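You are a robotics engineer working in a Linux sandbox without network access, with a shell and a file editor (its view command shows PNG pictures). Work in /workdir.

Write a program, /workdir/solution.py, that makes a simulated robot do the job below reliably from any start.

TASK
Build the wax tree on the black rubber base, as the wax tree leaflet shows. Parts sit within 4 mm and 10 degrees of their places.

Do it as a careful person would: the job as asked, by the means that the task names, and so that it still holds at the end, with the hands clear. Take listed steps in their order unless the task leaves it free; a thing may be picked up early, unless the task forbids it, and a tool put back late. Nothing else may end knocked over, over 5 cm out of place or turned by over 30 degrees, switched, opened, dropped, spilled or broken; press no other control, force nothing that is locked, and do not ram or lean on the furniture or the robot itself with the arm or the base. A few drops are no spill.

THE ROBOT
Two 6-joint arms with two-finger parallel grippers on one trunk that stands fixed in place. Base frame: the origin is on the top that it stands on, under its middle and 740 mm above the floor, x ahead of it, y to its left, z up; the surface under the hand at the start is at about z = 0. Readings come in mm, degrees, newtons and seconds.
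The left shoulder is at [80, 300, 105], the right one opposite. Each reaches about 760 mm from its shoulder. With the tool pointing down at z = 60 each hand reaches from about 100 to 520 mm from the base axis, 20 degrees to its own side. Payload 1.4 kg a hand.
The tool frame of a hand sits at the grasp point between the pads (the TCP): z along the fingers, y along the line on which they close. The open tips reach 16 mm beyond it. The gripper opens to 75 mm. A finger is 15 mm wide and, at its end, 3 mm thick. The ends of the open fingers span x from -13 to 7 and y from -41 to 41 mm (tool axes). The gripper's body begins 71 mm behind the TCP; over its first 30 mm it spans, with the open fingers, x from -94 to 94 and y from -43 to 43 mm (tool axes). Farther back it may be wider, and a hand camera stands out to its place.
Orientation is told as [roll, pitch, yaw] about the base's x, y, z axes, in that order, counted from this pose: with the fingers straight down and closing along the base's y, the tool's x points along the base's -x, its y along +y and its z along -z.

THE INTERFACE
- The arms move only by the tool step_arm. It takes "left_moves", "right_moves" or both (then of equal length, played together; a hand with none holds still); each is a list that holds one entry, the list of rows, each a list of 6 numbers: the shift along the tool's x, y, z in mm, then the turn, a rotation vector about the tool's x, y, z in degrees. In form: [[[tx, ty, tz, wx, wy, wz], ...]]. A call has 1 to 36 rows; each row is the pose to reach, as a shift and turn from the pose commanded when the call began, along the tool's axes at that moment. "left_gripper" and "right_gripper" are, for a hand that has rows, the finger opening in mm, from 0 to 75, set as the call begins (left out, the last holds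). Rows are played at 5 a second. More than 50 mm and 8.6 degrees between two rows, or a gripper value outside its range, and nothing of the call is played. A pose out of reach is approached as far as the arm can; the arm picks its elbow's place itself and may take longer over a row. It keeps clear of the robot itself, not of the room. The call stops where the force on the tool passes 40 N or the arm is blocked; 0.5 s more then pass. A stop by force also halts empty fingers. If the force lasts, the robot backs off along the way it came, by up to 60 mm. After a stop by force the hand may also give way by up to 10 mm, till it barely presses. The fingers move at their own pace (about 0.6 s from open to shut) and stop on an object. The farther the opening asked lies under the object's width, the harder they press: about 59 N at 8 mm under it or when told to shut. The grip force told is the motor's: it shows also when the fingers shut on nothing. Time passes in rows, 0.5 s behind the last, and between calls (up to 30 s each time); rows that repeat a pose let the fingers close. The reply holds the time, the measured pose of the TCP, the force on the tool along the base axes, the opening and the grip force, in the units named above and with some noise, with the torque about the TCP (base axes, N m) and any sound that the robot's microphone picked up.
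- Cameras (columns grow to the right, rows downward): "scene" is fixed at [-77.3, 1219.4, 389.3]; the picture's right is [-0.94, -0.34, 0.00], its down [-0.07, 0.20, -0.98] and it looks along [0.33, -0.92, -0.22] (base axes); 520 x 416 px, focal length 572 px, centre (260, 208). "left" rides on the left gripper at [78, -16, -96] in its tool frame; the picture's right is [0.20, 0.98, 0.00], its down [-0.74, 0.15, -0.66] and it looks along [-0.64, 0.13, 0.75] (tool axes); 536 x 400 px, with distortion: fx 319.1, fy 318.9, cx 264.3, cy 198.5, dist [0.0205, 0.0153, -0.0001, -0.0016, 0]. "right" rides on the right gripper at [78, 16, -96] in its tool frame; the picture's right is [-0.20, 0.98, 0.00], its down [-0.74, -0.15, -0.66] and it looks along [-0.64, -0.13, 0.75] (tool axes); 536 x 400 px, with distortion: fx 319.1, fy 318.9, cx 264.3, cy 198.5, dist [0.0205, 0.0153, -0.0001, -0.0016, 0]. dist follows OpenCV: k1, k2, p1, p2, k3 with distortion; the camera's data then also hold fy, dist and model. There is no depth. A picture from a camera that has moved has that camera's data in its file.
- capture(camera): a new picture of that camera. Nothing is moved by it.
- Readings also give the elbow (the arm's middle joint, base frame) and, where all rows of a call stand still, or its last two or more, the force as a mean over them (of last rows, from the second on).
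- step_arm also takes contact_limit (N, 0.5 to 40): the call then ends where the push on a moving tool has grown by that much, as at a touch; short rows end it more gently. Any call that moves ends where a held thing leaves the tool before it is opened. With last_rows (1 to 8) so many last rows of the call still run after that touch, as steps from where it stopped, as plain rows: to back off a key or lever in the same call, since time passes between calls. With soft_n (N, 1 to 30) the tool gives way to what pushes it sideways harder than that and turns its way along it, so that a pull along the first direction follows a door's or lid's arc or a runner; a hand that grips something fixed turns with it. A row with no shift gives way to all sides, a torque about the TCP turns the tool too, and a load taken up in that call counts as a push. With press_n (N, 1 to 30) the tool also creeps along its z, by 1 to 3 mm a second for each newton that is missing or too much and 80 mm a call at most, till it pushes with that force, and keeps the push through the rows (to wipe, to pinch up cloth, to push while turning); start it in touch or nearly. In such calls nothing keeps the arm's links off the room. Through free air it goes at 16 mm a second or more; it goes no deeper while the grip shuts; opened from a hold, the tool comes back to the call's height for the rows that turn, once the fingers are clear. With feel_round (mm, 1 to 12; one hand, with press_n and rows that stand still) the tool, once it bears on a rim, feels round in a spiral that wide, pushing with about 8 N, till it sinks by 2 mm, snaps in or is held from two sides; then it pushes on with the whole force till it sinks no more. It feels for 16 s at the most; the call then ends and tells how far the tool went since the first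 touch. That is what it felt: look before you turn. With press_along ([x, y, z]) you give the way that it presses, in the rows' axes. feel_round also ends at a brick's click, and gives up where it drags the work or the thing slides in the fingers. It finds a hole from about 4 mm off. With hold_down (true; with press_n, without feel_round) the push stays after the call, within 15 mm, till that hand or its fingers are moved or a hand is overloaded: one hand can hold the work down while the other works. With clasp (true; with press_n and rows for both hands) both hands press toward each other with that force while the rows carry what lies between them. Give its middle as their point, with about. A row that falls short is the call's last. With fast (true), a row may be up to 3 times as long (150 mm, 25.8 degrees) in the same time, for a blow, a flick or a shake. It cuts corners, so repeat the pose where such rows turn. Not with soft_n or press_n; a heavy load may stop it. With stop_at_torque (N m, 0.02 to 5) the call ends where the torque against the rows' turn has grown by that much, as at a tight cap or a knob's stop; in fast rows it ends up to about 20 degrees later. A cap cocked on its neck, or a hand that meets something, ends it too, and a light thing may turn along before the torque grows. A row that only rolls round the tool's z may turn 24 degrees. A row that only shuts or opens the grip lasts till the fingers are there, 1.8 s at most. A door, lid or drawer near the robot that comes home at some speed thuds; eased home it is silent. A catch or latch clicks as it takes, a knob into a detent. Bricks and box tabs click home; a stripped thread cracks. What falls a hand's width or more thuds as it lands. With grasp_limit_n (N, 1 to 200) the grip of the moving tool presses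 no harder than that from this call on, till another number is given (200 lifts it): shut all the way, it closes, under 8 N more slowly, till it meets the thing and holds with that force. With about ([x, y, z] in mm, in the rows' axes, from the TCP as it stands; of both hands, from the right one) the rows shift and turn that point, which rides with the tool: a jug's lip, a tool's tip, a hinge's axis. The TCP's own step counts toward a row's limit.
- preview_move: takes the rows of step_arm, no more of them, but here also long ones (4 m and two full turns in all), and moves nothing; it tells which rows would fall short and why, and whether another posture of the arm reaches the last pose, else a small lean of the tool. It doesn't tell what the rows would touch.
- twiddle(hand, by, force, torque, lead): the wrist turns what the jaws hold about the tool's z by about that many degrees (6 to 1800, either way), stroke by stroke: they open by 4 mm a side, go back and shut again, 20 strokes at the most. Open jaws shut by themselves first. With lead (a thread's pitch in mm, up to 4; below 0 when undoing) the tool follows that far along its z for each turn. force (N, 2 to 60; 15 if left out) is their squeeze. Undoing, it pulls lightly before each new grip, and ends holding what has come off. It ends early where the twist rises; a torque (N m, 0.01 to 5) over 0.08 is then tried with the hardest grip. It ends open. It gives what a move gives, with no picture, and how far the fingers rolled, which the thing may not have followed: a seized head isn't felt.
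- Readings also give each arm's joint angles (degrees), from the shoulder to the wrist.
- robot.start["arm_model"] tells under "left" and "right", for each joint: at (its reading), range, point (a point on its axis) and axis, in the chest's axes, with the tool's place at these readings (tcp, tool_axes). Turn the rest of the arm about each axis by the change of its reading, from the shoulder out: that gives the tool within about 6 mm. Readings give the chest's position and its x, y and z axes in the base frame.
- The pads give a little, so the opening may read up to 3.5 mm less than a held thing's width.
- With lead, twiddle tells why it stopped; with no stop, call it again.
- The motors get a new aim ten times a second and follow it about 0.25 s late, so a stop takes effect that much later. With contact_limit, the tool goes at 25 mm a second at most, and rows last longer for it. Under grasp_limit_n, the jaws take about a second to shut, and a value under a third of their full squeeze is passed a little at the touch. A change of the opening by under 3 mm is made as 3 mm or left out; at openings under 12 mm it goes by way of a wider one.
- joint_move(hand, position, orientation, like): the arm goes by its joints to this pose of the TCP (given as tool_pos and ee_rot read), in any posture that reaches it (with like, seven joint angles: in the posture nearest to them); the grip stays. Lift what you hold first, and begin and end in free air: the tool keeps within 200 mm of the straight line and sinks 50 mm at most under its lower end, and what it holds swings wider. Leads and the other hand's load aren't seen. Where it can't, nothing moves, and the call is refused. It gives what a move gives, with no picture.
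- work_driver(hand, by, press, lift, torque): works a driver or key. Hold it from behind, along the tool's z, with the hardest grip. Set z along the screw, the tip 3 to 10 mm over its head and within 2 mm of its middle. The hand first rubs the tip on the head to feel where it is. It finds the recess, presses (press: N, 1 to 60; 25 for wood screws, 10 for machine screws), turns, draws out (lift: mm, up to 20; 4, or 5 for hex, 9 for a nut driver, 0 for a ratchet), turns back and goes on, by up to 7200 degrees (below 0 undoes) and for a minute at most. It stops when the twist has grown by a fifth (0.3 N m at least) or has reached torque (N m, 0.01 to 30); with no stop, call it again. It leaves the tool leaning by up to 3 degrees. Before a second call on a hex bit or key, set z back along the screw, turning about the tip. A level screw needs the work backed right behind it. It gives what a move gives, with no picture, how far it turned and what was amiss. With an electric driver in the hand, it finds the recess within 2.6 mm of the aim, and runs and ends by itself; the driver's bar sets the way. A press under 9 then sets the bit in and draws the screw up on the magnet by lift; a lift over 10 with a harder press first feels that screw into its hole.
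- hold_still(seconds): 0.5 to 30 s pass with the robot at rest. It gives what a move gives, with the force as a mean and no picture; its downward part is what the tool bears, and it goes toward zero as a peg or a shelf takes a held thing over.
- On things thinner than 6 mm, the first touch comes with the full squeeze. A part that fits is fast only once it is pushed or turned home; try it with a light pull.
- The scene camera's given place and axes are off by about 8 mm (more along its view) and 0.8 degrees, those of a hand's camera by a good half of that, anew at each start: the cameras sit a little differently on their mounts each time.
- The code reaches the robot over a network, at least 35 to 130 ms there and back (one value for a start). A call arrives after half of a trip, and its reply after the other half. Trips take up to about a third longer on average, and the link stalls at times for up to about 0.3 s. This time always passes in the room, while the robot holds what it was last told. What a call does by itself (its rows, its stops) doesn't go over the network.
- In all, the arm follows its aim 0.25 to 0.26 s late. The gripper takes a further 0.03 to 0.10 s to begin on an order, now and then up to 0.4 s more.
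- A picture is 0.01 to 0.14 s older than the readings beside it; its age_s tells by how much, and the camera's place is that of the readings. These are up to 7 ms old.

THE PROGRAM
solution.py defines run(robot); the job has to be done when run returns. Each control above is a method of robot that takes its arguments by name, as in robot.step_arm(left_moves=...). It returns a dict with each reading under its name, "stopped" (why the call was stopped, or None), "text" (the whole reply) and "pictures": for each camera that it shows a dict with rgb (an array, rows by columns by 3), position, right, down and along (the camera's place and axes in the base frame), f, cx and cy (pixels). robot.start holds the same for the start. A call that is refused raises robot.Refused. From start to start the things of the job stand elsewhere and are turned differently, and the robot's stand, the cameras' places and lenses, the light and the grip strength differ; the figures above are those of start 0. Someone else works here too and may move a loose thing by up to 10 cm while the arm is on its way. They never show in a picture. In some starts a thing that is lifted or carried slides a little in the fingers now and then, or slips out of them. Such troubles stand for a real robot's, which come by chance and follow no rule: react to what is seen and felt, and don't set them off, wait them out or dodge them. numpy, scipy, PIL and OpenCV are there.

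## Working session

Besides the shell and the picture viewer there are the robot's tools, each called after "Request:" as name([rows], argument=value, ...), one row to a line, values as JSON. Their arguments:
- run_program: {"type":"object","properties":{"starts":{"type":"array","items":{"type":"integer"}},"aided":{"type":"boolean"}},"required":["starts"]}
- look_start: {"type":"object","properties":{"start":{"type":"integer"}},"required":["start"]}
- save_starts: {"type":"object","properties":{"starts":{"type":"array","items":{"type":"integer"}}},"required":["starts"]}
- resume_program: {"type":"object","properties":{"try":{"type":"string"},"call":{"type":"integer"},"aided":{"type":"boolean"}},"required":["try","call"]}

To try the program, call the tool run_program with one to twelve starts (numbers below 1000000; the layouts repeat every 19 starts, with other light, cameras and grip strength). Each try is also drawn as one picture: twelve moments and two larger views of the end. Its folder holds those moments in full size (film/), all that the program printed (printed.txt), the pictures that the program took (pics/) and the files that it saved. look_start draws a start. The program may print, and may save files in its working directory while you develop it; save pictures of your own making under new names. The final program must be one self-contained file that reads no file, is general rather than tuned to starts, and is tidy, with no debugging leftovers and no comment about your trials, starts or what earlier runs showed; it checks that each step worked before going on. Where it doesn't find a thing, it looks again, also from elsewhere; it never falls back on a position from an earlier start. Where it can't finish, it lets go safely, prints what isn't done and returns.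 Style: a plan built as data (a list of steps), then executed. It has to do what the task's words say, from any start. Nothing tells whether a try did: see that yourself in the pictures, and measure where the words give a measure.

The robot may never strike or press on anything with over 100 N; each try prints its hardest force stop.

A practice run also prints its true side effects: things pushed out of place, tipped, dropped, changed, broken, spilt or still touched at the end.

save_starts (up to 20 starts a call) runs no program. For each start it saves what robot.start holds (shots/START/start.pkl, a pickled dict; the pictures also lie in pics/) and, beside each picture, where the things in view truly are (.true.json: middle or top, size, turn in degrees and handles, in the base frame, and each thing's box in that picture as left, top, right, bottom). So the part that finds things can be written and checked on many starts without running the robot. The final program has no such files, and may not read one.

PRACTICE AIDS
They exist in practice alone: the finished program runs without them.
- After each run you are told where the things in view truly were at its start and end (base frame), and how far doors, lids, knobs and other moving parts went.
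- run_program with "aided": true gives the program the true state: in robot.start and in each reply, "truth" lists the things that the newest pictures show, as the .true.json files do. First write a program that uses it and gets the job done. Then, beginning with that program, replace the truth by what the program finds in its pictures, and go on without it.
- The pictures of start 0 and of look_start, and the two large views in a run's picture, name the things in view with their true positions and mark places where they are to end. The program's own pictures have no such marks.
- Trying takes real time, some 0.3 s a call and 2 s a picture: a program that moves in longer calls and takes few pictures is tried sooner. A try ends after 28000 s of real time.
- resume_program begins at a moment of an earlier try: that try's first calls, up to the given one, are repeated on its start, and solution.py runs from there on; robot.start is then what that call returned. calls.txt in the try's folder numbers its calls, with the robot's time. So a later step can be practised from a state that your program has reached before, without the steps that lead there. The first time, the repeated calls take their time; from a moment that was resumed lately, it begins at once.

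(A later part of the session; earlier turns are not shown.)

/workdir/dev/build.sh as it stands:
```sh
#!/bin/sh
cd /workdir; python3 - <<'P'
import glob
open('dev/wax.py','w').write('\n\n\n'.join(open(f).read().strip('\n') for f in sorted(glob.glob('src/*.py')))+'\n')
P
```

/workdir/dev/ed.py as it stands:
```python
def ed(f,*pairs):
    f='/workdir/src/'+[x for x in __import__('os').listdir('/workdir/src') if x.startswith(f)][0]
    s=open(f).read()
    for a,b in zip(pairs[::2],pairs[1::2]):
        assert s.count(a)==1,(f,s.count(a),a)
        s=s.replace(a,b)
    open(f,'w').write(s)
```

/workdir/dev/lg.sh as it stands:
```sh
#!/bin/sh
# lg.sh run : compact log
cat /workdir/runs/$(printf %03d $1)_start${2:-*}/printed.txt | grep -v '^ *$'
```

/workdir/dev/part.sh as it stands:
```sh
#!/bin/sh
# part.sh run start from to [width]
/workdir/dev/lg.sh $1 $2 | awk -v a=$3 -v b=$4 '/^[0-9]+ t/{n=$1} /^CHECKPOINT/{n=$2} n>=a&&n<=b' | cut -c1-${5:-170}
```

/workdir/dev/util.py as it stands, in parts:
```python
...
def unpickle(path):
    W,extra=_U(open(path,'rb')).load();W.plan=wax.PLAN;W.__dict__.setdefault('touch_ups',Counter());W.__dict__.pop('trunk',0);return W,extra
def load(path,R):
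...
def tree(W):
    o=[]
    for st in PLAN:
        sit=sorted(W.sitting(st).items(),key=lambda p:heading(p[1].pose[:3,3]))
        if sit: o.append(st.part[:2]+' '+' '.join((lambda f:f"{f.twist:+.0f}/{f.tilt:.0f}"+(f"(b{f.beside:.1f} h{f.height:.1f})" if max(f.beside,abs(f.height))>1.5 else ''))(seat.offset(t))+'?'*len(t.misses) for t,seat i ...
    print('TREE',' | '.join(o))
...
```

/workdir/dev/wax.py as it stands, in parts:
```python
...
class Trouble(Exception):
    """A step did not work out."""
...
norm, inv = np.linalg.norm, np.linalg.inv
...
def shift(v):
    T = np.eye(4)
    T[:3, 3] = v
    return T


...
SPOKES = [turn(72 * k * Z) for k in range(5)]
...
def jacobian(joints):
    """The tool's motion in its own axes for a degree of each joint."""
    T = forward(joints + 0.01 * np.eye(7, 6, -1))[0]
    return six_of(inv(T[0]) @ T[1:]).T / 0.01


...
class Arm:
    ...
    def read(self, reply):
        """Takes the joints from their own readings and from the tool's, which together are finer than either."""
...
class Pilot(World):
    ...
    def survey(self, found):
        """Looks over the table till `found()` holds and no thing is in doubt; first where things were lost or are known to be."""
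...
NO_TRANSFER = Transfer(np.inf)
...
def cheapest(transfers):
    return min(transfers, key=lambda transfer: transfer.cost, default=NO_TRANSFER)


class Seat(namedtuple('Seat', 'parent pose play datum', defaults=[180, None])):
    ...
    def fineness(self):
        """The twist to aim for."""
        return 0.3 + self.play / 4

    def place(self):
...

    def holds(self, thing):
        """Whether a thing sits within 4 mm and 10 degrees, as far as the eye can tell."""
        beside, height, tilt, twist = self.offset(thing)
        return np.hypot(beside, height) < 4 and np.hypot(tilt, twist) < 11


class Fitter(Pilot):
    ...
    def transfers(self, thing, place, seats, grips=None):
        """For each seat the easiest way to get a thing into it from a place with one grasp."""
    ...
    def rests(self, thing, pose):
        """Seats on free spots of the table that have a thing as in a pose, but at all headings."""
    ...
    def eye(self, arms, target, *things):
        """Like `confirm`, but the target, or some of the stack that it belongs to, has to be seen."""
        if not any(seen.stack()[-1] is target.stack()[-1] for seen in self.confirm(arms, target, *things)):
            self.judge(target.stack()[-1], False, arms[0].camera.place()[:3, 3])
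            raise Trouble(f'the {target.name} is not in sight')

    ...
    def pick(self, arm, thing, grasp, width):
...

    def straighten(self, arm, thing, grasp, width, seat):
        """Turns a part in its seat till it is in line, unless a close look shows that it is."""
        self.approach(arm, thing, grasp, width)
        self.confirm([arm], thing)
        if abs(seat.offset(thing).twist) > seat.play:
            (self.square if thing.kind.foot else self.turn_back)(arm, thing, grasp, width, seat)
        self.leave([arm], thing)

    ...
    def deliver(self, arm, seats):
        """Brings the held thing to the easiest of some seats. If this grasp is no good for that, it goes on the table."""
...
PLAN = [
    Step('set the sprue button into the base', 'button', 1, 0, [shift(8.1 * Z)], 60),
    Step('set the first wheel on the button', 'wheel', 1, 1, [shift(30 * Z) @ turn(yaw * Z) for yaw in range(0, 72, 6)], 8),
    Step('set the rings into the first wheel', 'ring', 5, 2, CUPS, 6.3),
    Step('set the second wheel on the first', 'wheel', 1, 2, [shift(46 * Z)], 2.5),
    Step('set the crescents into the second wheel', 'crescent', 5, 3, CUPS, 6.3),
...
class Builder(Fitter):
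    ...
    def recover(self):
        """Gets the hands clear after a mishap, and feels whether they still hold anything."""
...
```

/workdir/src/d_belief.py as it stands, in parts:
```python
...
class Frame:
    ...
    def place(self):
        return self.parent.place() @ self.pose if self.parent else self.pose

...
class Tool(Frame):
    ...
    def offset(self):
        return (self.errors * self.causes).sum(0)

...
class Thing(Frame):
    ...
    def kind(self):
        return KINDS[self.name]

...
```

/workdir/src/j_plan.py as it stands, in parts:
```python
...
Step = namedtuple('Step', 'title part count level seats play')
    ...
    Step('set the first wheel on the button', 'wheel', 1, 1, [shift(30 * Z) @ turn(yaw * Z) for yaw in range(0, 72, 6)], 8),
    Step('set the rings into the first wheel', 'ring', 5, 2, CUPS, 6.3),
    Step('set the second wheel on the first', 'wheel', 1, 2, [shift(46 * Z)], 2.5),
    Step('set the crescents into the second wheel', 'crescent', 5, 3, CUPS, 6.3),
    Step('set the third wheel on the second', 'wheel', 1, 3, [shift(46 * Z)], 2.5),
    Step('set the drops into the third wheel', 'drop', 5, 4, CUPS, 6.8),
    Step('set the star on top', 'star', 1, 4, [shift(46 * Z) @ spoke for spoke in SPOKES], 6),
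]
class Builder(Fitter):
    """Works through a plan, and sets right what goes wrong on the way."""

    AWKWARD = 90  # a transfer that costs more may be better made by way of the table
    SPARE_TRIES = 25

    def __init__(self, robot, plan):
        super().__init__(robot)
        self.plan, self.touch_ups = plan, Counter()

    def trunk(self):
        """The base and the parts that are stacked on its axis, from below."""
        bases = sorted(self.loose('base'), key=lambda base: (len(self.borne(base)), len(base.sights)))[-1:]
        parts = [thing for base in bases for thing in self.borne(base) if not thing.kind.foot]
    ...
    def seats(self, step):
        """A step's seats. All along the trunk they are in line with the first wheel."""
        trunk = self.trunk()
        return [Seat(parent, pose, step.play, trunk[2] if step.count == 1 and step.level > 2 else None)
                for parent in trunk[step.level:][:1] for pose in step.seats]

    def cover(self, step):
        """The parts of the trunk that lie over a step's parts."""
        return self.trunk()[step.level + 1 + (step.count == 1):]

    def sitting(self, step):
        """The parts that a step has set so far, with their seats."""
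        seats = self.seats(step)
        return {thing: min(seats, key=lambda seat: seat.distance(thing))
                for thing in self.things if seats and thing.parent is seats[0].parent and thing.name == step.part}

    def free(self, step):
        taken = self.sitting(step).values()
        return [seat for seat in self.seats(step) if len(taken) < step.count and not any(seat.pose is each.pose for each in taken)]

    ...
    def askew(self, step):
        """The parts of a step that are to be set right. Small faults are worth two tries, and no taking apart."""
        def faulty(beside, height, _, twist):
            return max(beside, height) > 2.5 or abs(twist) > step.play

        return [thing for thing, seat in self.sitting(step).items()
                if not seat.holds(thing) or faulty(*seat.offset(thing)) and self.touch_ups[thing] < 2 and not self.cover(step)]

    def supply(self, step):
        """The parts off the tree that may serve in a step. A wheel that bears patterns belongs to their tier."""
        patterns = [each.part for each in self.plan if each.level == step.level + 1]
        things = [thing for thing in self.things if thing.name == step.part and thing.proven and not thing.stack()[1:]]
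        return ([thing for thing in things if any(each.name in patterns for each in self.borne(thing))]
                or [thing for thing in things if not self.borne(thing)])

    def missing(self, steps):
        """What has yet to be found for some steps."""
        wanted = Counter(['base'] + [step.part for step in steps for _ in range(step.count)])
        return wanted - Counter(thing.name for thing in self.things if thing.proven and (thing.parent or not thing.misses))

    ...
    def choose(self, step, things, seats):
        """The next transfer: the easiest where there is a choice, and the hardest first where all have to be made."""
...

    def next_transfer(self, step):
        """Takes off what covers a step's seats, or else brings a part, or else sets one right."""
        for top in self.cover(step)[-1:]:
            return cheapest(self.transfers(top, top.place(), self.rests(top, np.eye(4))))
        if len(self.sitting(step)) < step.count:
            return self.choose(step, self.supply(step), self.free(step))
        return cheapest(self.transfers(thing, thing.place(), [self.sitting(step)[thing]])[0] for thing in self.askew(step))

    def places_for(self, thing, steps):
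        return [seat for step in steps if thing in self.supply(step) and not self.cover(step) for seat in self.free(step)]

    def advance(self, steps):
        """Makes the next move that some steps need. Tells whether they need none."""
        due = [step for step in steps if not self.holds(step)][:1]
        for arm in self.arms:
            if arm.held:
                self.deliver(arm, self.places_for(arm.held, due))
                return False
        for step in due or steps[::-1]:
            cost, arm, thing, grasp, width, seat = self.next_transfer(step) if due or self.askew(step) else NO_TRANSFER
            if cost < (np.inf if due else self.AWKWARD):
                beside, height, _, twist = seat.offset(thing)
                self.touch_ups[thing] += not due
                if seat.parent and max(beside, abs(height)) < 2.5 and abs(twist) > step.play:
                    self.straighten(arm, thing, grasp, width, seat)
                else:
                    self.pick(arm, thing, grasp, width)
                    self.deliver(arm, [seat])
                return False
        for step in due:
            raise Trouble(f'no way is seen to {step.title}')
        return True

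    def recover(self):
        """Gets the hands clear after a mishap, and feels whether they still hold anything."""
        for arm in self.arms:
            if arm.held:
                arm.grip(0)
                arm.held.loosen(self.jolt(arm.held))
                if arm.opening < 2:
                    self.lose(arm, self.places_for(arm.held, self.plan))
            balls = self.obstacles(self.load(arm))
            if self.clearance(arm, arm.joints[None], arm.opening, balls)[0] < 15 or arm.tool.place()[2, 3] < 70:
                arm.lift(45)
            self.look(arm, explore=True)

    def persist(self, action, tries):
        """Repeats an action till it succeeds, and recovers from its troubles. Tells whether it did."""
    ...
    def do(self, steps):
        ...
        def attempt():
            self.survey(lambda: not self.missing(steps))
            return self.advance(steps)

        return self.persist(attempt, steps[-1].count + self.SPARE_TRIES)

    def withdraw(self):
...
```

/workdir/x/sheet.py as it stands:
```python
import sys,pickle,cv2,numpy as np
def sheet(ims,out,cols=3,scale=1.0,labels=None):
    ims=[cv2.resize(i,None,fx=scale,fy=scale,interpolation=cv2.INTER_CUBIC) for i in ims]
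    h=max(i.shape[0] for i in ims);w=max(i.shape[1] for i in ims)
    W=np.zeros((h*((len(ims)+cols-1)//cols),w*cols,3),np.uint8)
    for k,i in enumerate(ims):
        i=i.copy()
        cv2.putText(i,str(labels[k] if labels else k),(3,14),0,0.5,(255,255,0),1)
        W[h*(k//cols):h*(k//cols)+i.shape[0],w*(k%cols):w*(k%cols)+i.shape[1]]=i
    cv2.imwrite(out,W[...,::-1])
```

```bash
cd /workdir/dev; cat > /tmp/e1.py <<'EOF'
from ed import ed
ed('i_', '''        return 0.3 + self.play / 4
''','''        return 0.3 + self.play / 6
''','''    def holds(self, thing):
        """Whether a thing sits within 4 mm and 10 degrees, as far as the eye can tell."""
        beside, height, tilt, twist = self.offset(thing)
        return np.hypot(beside, height) < 4 and np.hypot(tilt, twist) < 11
''','''    def has_home(self, thing):
        """Whether a thing is all the way in, however it is twisted."""
        beside, height, tilt, _ = self.offset(thing)
        return max(beside, abs(height)) < 2.5 and tilt < 12

    def holds(self, thing):
        """Whether a thing sits within the 4 mm and 10 degrees that are asked for."""
        beside, height, tilt, twist = self.offset(thing)
        return np.hypot(beside, height) < 4 and max(tilt, abs(twist)) < 10
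''')
ed('j_', "CUPS, 6.3),\n    Step('set the second wheel on the first', 'wheel', 1, 2, [shift(46 * Z)], 2.5)", "CUPS, 8.5),\n    Step('set the second wheel on the first', 'wheel', 1, 2, [shift(46 * Z)], 4)",
"CUPS, 6.3),\n    Step('set the third wheel on the second', 'wheel', 1, 3, [shift(46 * Z)], 2.5)","CUPS, 8.5),\n    Step('set the third wheel on the second', 'wheel', 1, 3, [shift(46 * Z)], 4)",
"CUPS, 6.8)","CUPS, 8.5)","in SPOKES], 6)","in SPOKES], 7)",
'''    SPARE_TRIES = 25
''','''    SPARE_TRIES, TOUCH_UPS, DEAD_ENDS = 25, 2, 3
''',
'''self.plan, self.touch_ups = plan, Counter()''','''self.plan, self.touch_ups, self.dead_ends = plan, Counter(), Counter()''',
'''        """The parts of a step that are to be set right. Small faults are worth two tries, and no taking apart."""
        def faulty(beside, height, _, twist):
            return max(beside, height) > 2.5 or abs(twist) > step.play

        return [thing for thing, seat in self.sitting(step).items()
                if not seat.holds(thing) or faulty(*seat.offset(thing)) and self.touch_ups[thing] < 2 and not self.cover(step)]
''','''        """The parts of a step that are worth setting right, with their seats. One that is not home gets twice the tries."""
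        return {thing: seat for thing, seat in self.sitting(step).items() if not self.cover(step)
                and self.touch_ups[thing] < self.TOUCH_UPS * (abs(seat.offset(thing).twist) > step.play if seat.has_home(thing) else 2)}
''',
'''        """Takes off what covers a step's seats, or else brings a part, or else sets one right."""
        for top in self.cover(step)[-1:]:
            return cheapest(self.transfers(top, top.place(), self.rests(top, np.eye(4))))
        if len(self.sitting(step)) < step.count:
            return self.choose(step, self.supply(step), self.free(step))
        return cheapest(self.transfers(thing, thing.place(), [self.sitting(step)[thing]])[0] for thing in self.askew(step))
''','''XXX
''')
import re
p='/workdir/src/j_plan.py';s=open(p).read()
a=s.index('    def next_transfer');b=s.index('    def recover')
s=s[:a]+'''    def places_for(self, thing, steps):
        return [seat for step in steps if thing in self.supply(step) and not self.cover(step) for seat in self.free(step)]

    def bring(self, step):
        """Brings one of a step's parts; what covers its seats has to come off first."""
        transfer = NO_TRANSFER
        if self.supply(step) and self.cover(step):
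            top = self.cover(step)[-1]
            transfer = cheapest(self.transfers(top, top.place(), self.rests(top, np.eye(4))))
        elif self.supply(step) and self.free(step):
            transfer = self.choose(step, self.supply(step), self.free(step))
        if transfer.cost == np.inf:
            self.dead_ends[step.title] += 1
            raise Trouble(f'no way is seen to {step.title}')
        self.move(*transfer[1:])

    def touch_up(self, step):
        """Sets one of a step's parts right, if that is called for and can be done. Tells whether it was."""
        for thing, seat in self.askew(step).items():
            home, grips = seat.has_home(thing), thing.kind.grips
            transfer, = self.transfers(thing, thing.place(), [seat], grips[:1] if home and thing.kind.foot else grips)
            if transfer.cost < (self.AWKWARD if home else np.inf):
                self.touch_ups[thing] += 1
                (self.straighten if home else self.move)(*transfer[1:])
                return True
        return False

    def advance(self, steps):
        """Makes the next move that some steps need. Tells whether they need none."""
        due = [step for step in steps if len(self.sitting(step)) < step.count][:1]
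        for arm in self.arms:
            if arm.held:
                self.deliver(arm, self.places_for(arm.held, due))
                return False
        for step in due:
            self.bring(step)
        return not due and not any(map(self.touch_up, steps))

'''+s[b:]
open(p,'w').write(s)
ed('j_','''            self.survey(lambda: not self.missing(steps))
            return self.advance(steps)

        return self.persist(attempt, steps[-1].count + self.SPARE_TRIES)
''','''            hopeful = [step for step in steps if self.dead_ends[step.title] < self.DEAD_ENDS]
            self.survey(lambda: not self.missing(hopeful))
            return self.advance(hopeful)

        return self.persist(attempt, steps[-1].count + self.SPARE_TRIES)
''')
ed('i_','''    def straighten(self''','''    def move(self, arm, thing, grasp, width, seat):
        self.pick(arm, thing, grasp, width)
        self.deliver(arm, [seat])

    def straighten(self''')
EOF
python3 /tmp/e1.py 2>&1 || (cp /tmp/e1.py . && python3 e1.py); sh build.sh; sed -n 18,150p ../src/j_plan.py
```

```text
Traceback (most recent call last):
  File "/tmp/e1.py", line 1, in <module>
    from ed import ed
ModuleNotFoundError: No module named 'ed'


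class Builder(Fitter):
    """Works through a plan, and sets right what goes wrong on the way."""

    AWKWARD = 90  # a transfer that costs more may be better made by way of the table
    SPARE_TRIES, TOUCH_UPS, DEAD_ENDS = 25, 2, 3

    def __init__(self, robot, plan):
        super().__init__(robot)
        self.plan, self.touch_ups, self.dead_ends = plan, Counter(), Counter()

    def trunk(self):
        """The base and the parts that are stacked on its axis, from below."""
        bases = sorted(self.loose('base'), key=lambda base: (len(self.borne(base)), len(base.sights)))[-1:]
        parts = [thing for base in bases for thing in self.borne(base) if not thing.kind.foot]
        return bases + sorted(parts, key=lambda thing: len(thing.stack()))

    def seats(self, step):
        """A step's seats. All along the trunk they are in line with the first wheel."""
        trunk = self.trunk()
        return [Seat(parent, pose, step.play, trunk[2] if step.count == 1 and step.level > 2 else None)
                for parent in trunk[step.level:][:1] for pose in step.seats]

    def cover(self, step):
        """The parts of the trunk that lie over a step's parts."""
        return self.trunk()[step.level + 1 + (step.count == 1):]

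    def sitting(self, step):
        """The parts that a step has set so far, with their seats."""
        seats = self.seats(step)
        return {thing: min(seats, key=lambda seat: seat.distance(thing))
                for thing in self.things if seats and thing.parent is seats[0].parent and thing.name == step.part}

    def free(self, step):
        taken = self.sitting(step).values()
        return [seat for seat in self.seats(step) if len(taken) < step.count and not any(seat.pose is each.pose for each in taken)]

    def holds(self, step):
        return sum(seat.holds(thing) for thing, seat in self.sitting(step).items()) == step.count

    def askew(self, step):
        """The parts of a step that are worth setting right, with their seats. One that is not home gets twice the tries."""
        return {thing: seat for thing, seat in self.sitting(step).items() if not self.cover(step)
                and self.touch_ups[thing] < self.TOUCH_UPS * (abs(seat.offset(thing).twist) > step.play if seat.has_home(thing) else 2)}

    def supply(self, step):
        """The parts off the tree that may serve in a step. A wheel that bears patterns belongs to their tier."""
        patterns = [each.part for each in self.plan if each.level == step.level + 1]
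        things = [thing for thing in self.things if thing.name == step.part and thing.proven and not thing.stack()[1:]]
        return ([thing for thing in things if any(each.name in patterns for each in self.borne(thing))]
                or [thing for thing in things if not self.borne(thing)])

    def missing(self, steps):
        """What has yet to be found for some steps."""
        wanted = Counter(['base'] + [step.part for step in steps for _ in range(step.count)])
        return wanted - Counter(thing.name for thing in self.things if thing.proven and (thing.parent or not thing.misses))

    def outlook(self, step, seat):
        """How awkward the patterns of the later steps will be if this step's part goes into a seat."""
        cost = 0
        for later in self.plan:
            if later.count > 1 and self.loose(later.part):
                parts = sorted(self.loose(later.part), key=lambda thing: thing.pose[0, 3])
                thing, tier = parts[len(parts) // 2], seat.pose @ shift(46 * (later.level - step.level - 1) * Z)
                transfers = self.transfers(thing, thing.pose, [Seat(seat.parent, tier @ pose) for pose in later.seats])
                cost += sum(min(transfer.cost, 60) ** 2 / 30 for transfer in transfers)
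        return cost

    def choose(self, step, things, seats):
        """The next transfer: the easiest where there is a choice, and the hardest first where all have to be made."""
        table = [self.transfers(thing, thing.place(), seats) for thing in things]
        by_seat, by_thing = ([best for best in map(cheapest, rows) if best.cost < self.AWKWARD] for rows in (zip(*table), table))
        if not by_seat:
            return cheapest(sum(table, []) + [self.relay(thing, seats) for thing in things])
        if step.count > 1:
            return max(by_seat + by_thing, key=lambda transfer: transfer.cost)
        return min(by_seat, key=lambda transfer: transfer.cost + (len(by_seat) > 1 and self.outlook(step, transfer.seat)))

    def places_for(self, thing, steps):
        return [seat for step in steps if thing in self.supply(step) and not self.cover(step) for seat in self.free(step)]

    def bring(self, step):
        """Brings one of a step's parts; what covers its seats has to come off first."""
        transfer = NO_TRANSFER
        if self.supply(step) and self.cover(step):
            top = self.cover(step)[-1]
            transfer = cheapest(self.transfers(top, top.place(), self.rests(top, np.eye(4))))
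        elif self.supply(step) and self.free(step):
            transfer = self.choose(step, self.supply(step), self.free(step))
        if transfer.cost == np.inf:
            self.dead_ends[step.title] += 1
            raise Trouble(f'no way is seen to {step.title}')
        self.move(*transfer[1:])

    def touch_up(self, step):
        """Sets one of a step's parts right, if that is called for and can be done. Tells whether it was."""
        for thing, seat in self.askew(step).items():
            home, grips = seat.has_home(thing), thing.kind.grips
            transfer, = self.transfers(thing, thing.place(), [seat], grips[:1] if home and thing.kind.foot else grips)
            if transfer.cost < (self.AWKWARD if home else np.inf):
                self.touch_ups[thing] += 1
                (self.straighten if home else self.move)(*transfer[1:])
                return True
        return False

    def advance(self, steps):
        """Makes the next move that some steps need. Tells whether they need none."""
        due = [step for step in steps if len(self.sitting(step)) < step.count][:1]
        for arm in self.arms:
            if arm.held:
                self.deliver(arm, self.places_for(arm.held, due))
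                return False
        for step in due:
            self.bring(step)
        return not due and not any(map(self.touch_up, steps))

    def recover(self):
        """Gets the hands clear after a mishap, and feels whether they still hold anything."""
        for arm in self.arms:
            if arm.held:
                arm.grip(0)
                arm.held.loosen(self.jolt(arm.held))
                if arm.opening < 2:
                    self.lose(arm, self.places_for(arm.held, self.plan))
            balls = self.obstacles(self.load(arm))
            if self.clearance(arm, arm.joints[None], arm.opening, balls)[0] < 15 or arm.tool.place()[2, 3] < 70:
                arm.lift(45)
            self.look(arm, explore=True)

    def persist(self, action, tries):
        """Repeats an action till it succeeds, and recovers from its troubles. Tells whether it did."""
        troubled = False
```

```bash
cd /workdir/dev; sed -n 148,200p ../src/j_plan.py; sh part.sh 23 10 1259 1266 220
```

```text
    def persist(self, action, tries):
        """Repeats an action till it succeeds, and recovers from its troubles. Tells whether it did."""
        troubled = False
        for _ in range(tries):
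            try:
                if troubled:
                    troubled = False
                    self.recover()
                if action():
                    return True
            except (Trouble, self.robot.Refused) as trouble:
                print(f'Trying again: {trouble}.')
                troubled = True
        return False

    def take_stock(self):
        self.survey(lambda: self.loose('leaflet') and not self.missing(self.plan))
        return not self.missing(self.plan)

    def do(self, steps):
        """Does the last of some steps, and sees to it that the earlier ones still hold."""
        def attempt():
            hopeful = [step for step in steps if self.dead_ends[step.title] < self.DEAD_ENDS]
            self.survey(lambda: not self.missing(hopeful))
            return self.advance(hopeful)

        return self.persist(attempt, steps[-1].count + self.SPARE_TRIES)

    def withdraw(self):
        """Puts down what a hand still holds, and folds the arms."""
        for arm in self.arms:
            if arm.held:
                self.deliver(arm, [])
            self.travel(arm, TUCKED)
        return True

    def build(self):
        """Gives the steps that are not done."""
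        for arm in self.arms:
            arm.settle()
            self.look(arm, explore=True)
        self.persist(self.take_stock, 3)
        for count in range(1, len(self.plan) + 1):
            if not self.do(self.plan[:count]):
                break
        self.persist(self.withdraw, 4)
        return [step for step in self.plan if not self.holds(step)]


def run(robot):
    undone = Builder(robot, PLAN).build()
    for step in undone:
        print(f'Not done: {step.title}.')
1259 t1514.6 look r wh0.96/118/0 dr1.00/23/3 dr1.00/19/2 dr0.98/43/3 dr0.68/42/3 dr0.88/33/2 le1.00/28/1
      in seat [ 0.24  0.17 -0.1  -0.33 -1.93 -1.06] sd [0.37 0.12 0.37] on [426.58 -19.16 129.51  -0.05   0.4   66.4 ]
STRAIGHTENED 1259 drop [ 0.29 -0.1   1.96 -1.06]
TREE bu -0/0 | wh -2/0 | ri +0/6 +2/4 -1/7 +1/5 -3/1 | wh -1/0 | cr +3/0 -5/7 -4/8 +5/0 +4/7 | wh -1/0 | dr -1/2 +6/7 +21/8 +0/1 -1/1
COST 82.14233925532183
STRAIGHTEN 1259 drop [0.44 0.19 6.8  5.88]
PICK 1259 left drop(456.5,-12.7,132.9 y108 l7.1 e19 m0) width 6 tilt 40
      glide right [  0. -28. 110.  84.   0.   0.] err [-0.1  -0.06 -0.23 -0.23 -0.12 -0.49] [ 204. -307.  189.] F [-0.4  0.   0.1]
      glide left [-30.  38.  36.  74. -27.  31.] err [ 0.25  2.11 -4.05  1.5  -0.2   0.26] [462.  -8. 229.] F [ 0.5 -0.6  0.5]
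STRAIGHTENED 1262 drop [0.44 0.19 6.8  5.88]
Trying again: the left arm fell short.
1263 t1525.0 look l wh0.96/45/5 dr0.93/43/21 dr1.00/28/4 dr0.89/28/2 le1.00/37/1
1264 t1525.0 look r 
TREE bu -0/0 | wh -2/0 | ri +0/6 +2/4 -1/7 +1/5 -3/1 | wh -1/0 | cr +3/0 -5/7 -4/8 +5/0 +4/7 | wh -1/0 | dr -1/1 +10/7 +21/8 +0/1 -1/1
COST inf
TREE bu -0/0 | wh -2/0 | ri +0/6 +2/4 -1/7 +1/5 -3/1 | wh -1/0 | cr +3/0 -5/7 -4/8 +5/0 +4/7 | wh -1/0 | dr -1/1 +10/7 +21/8 +0/1 -1/1
COST 36.58220275439571
STRAIGHTEN 1264 drop [ 0.03 -0.57  0.56  0.28]
PICK 1264 right drop(398.4,-6.8,132.6 y67 l0.4 e19 m0) width 6 tilt 35
      glide left [  0. -28. 110.  84.   0.   0.] err [ 0.21  0.02 -0.3   0.2   0.01  0.3 ] [214. 297. 191.] F [ 0.7 -0.4  0.1]
      glide right [ 38.  21.  59.  66.  19. -24.] err [-0.15 -0.38  0.86 -0.66  0.07  0.05] [396. -13. 226.] F [-0.1 -0.2 -0.3]
```

```bash
cd /workdir/dev; cat > e1.py <<'EOF'
from ed import ed
ed('f_','''        if np.abs(short).max() > 3:
''','''        if norm(jacobian(goal) @ short / np.repeat([25, 4], 3)) > 1:
''')
ed('j_','''        troubled = False
        for _ in range(tries):
            try:
                if troubled:
                    troubled = False
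                    self.recover()
                if action():
                    return True
            except (Trouble, self.robot.Refused) as trouble:
                print(f'Trying again: {trouble}.')
                troubled = True
        return False
''','''        for _ in range(tries):
            try:
                if action():
                    return True
            except (Trouble, self.robot.Refused) as trouble:
                print(f'Trying again: {trouble}.')
                with suppress(Trouble, self.robot.Refused):
                    self.recover()
        return False
''')
EOF
python3 e1.py; sed -i "s/W.__dict__.setdefault('touch_ups',Counter());/W.__dict__.setdefault('touch_ups',Counter());W.__dict__.setdefault('dead_ends',Counter());/" util.py; sh build.sh; OMP_NUM_THREADS=1 python3 - <<'EOF'
from util import *
for p in ['022_start10/ck_1125','021_start15/ck_356']:
    W,_=unpickle(f'/workdir/runs/{p}.pkl');tree(W)
    print([(s.part,len(W.askew(s)),W.holds(s)) for s in PLAN])
    W.straighten=lambda *a:print('straighten',a[1].name);W.move=lambda *a:print('move',a[1].name)
    for k in (3,7): 
        try: print(W.advance(PLAN[:k]))
        except Trouble as e: print(e)
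EOF
cat sum.sh
```

```text
TREE bu +0/1 | wh +2/3 | ri +1/0 +2/0 -1/7 -0/0 -3/1 | wh -0/2 | cr +4/0 -4/6 -4/7 +1/7 +3/7 | wh -0/0 | dr -13/5 +5/5 -14/1 -8/7 +3/2
[('button', 0, np.True_), ('wheel', 0, np.True_), ('ring', 0, np.True_), ('wheel', 0, np.True_), ('crescent', 0, np.True_), ('wheel', 0, np.True_), ('drop', 2, np.False_), ('star', 0, False)]
True
straighten drop
False
TREE bu -0/1 | wh +2/1 | ri -12/8 -2/7 +1/0 -1/7
[('button', 0, np.True_), ('wheel', 0, np.True_), ('ring', 1, np.False_), ('wheel', 0, False), ('crescent', 0, False), ('wheel', 0, False), ('drop', 0, False), ('star', 0, False)]
move ring
False
move ring
False
#!/bin/sh
# sum.sh run [starts]: troubles only
r=$1; shift
for d in ${@:-$(ls -d /workdir/runs/$(printf %03d $r)_* | sed 's/.*start//' | sort -n)}; do echo "== $d  picks $(/workdir/dev/lg.sh $r $d | grep -c ^PICK)"
/workdir/dev/lg.sh $r $d | awk '/^[0-9]+ t/{n=$1} /^PICK/{p=$2" "$3" "substr($4,1,18)} /^Trying|^STRAIGHT|^RESPIN|^Traceback|Error|^wax.Trouble|!!|^Not done|^The /{print n" ["p"] "$0}' | cut -c1-170 | awk '{k=$0; sub(/^[^\]]*\]/,"",k); if(k==last){c++}else{if(c)print "   x"c+1; c=0; print}; last=k} END{if(c)print "   x"c+1}'; /workdir/dev/lg.sh $r $d | grep ^TREE | tail -1 | cut -c1-400; done
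```

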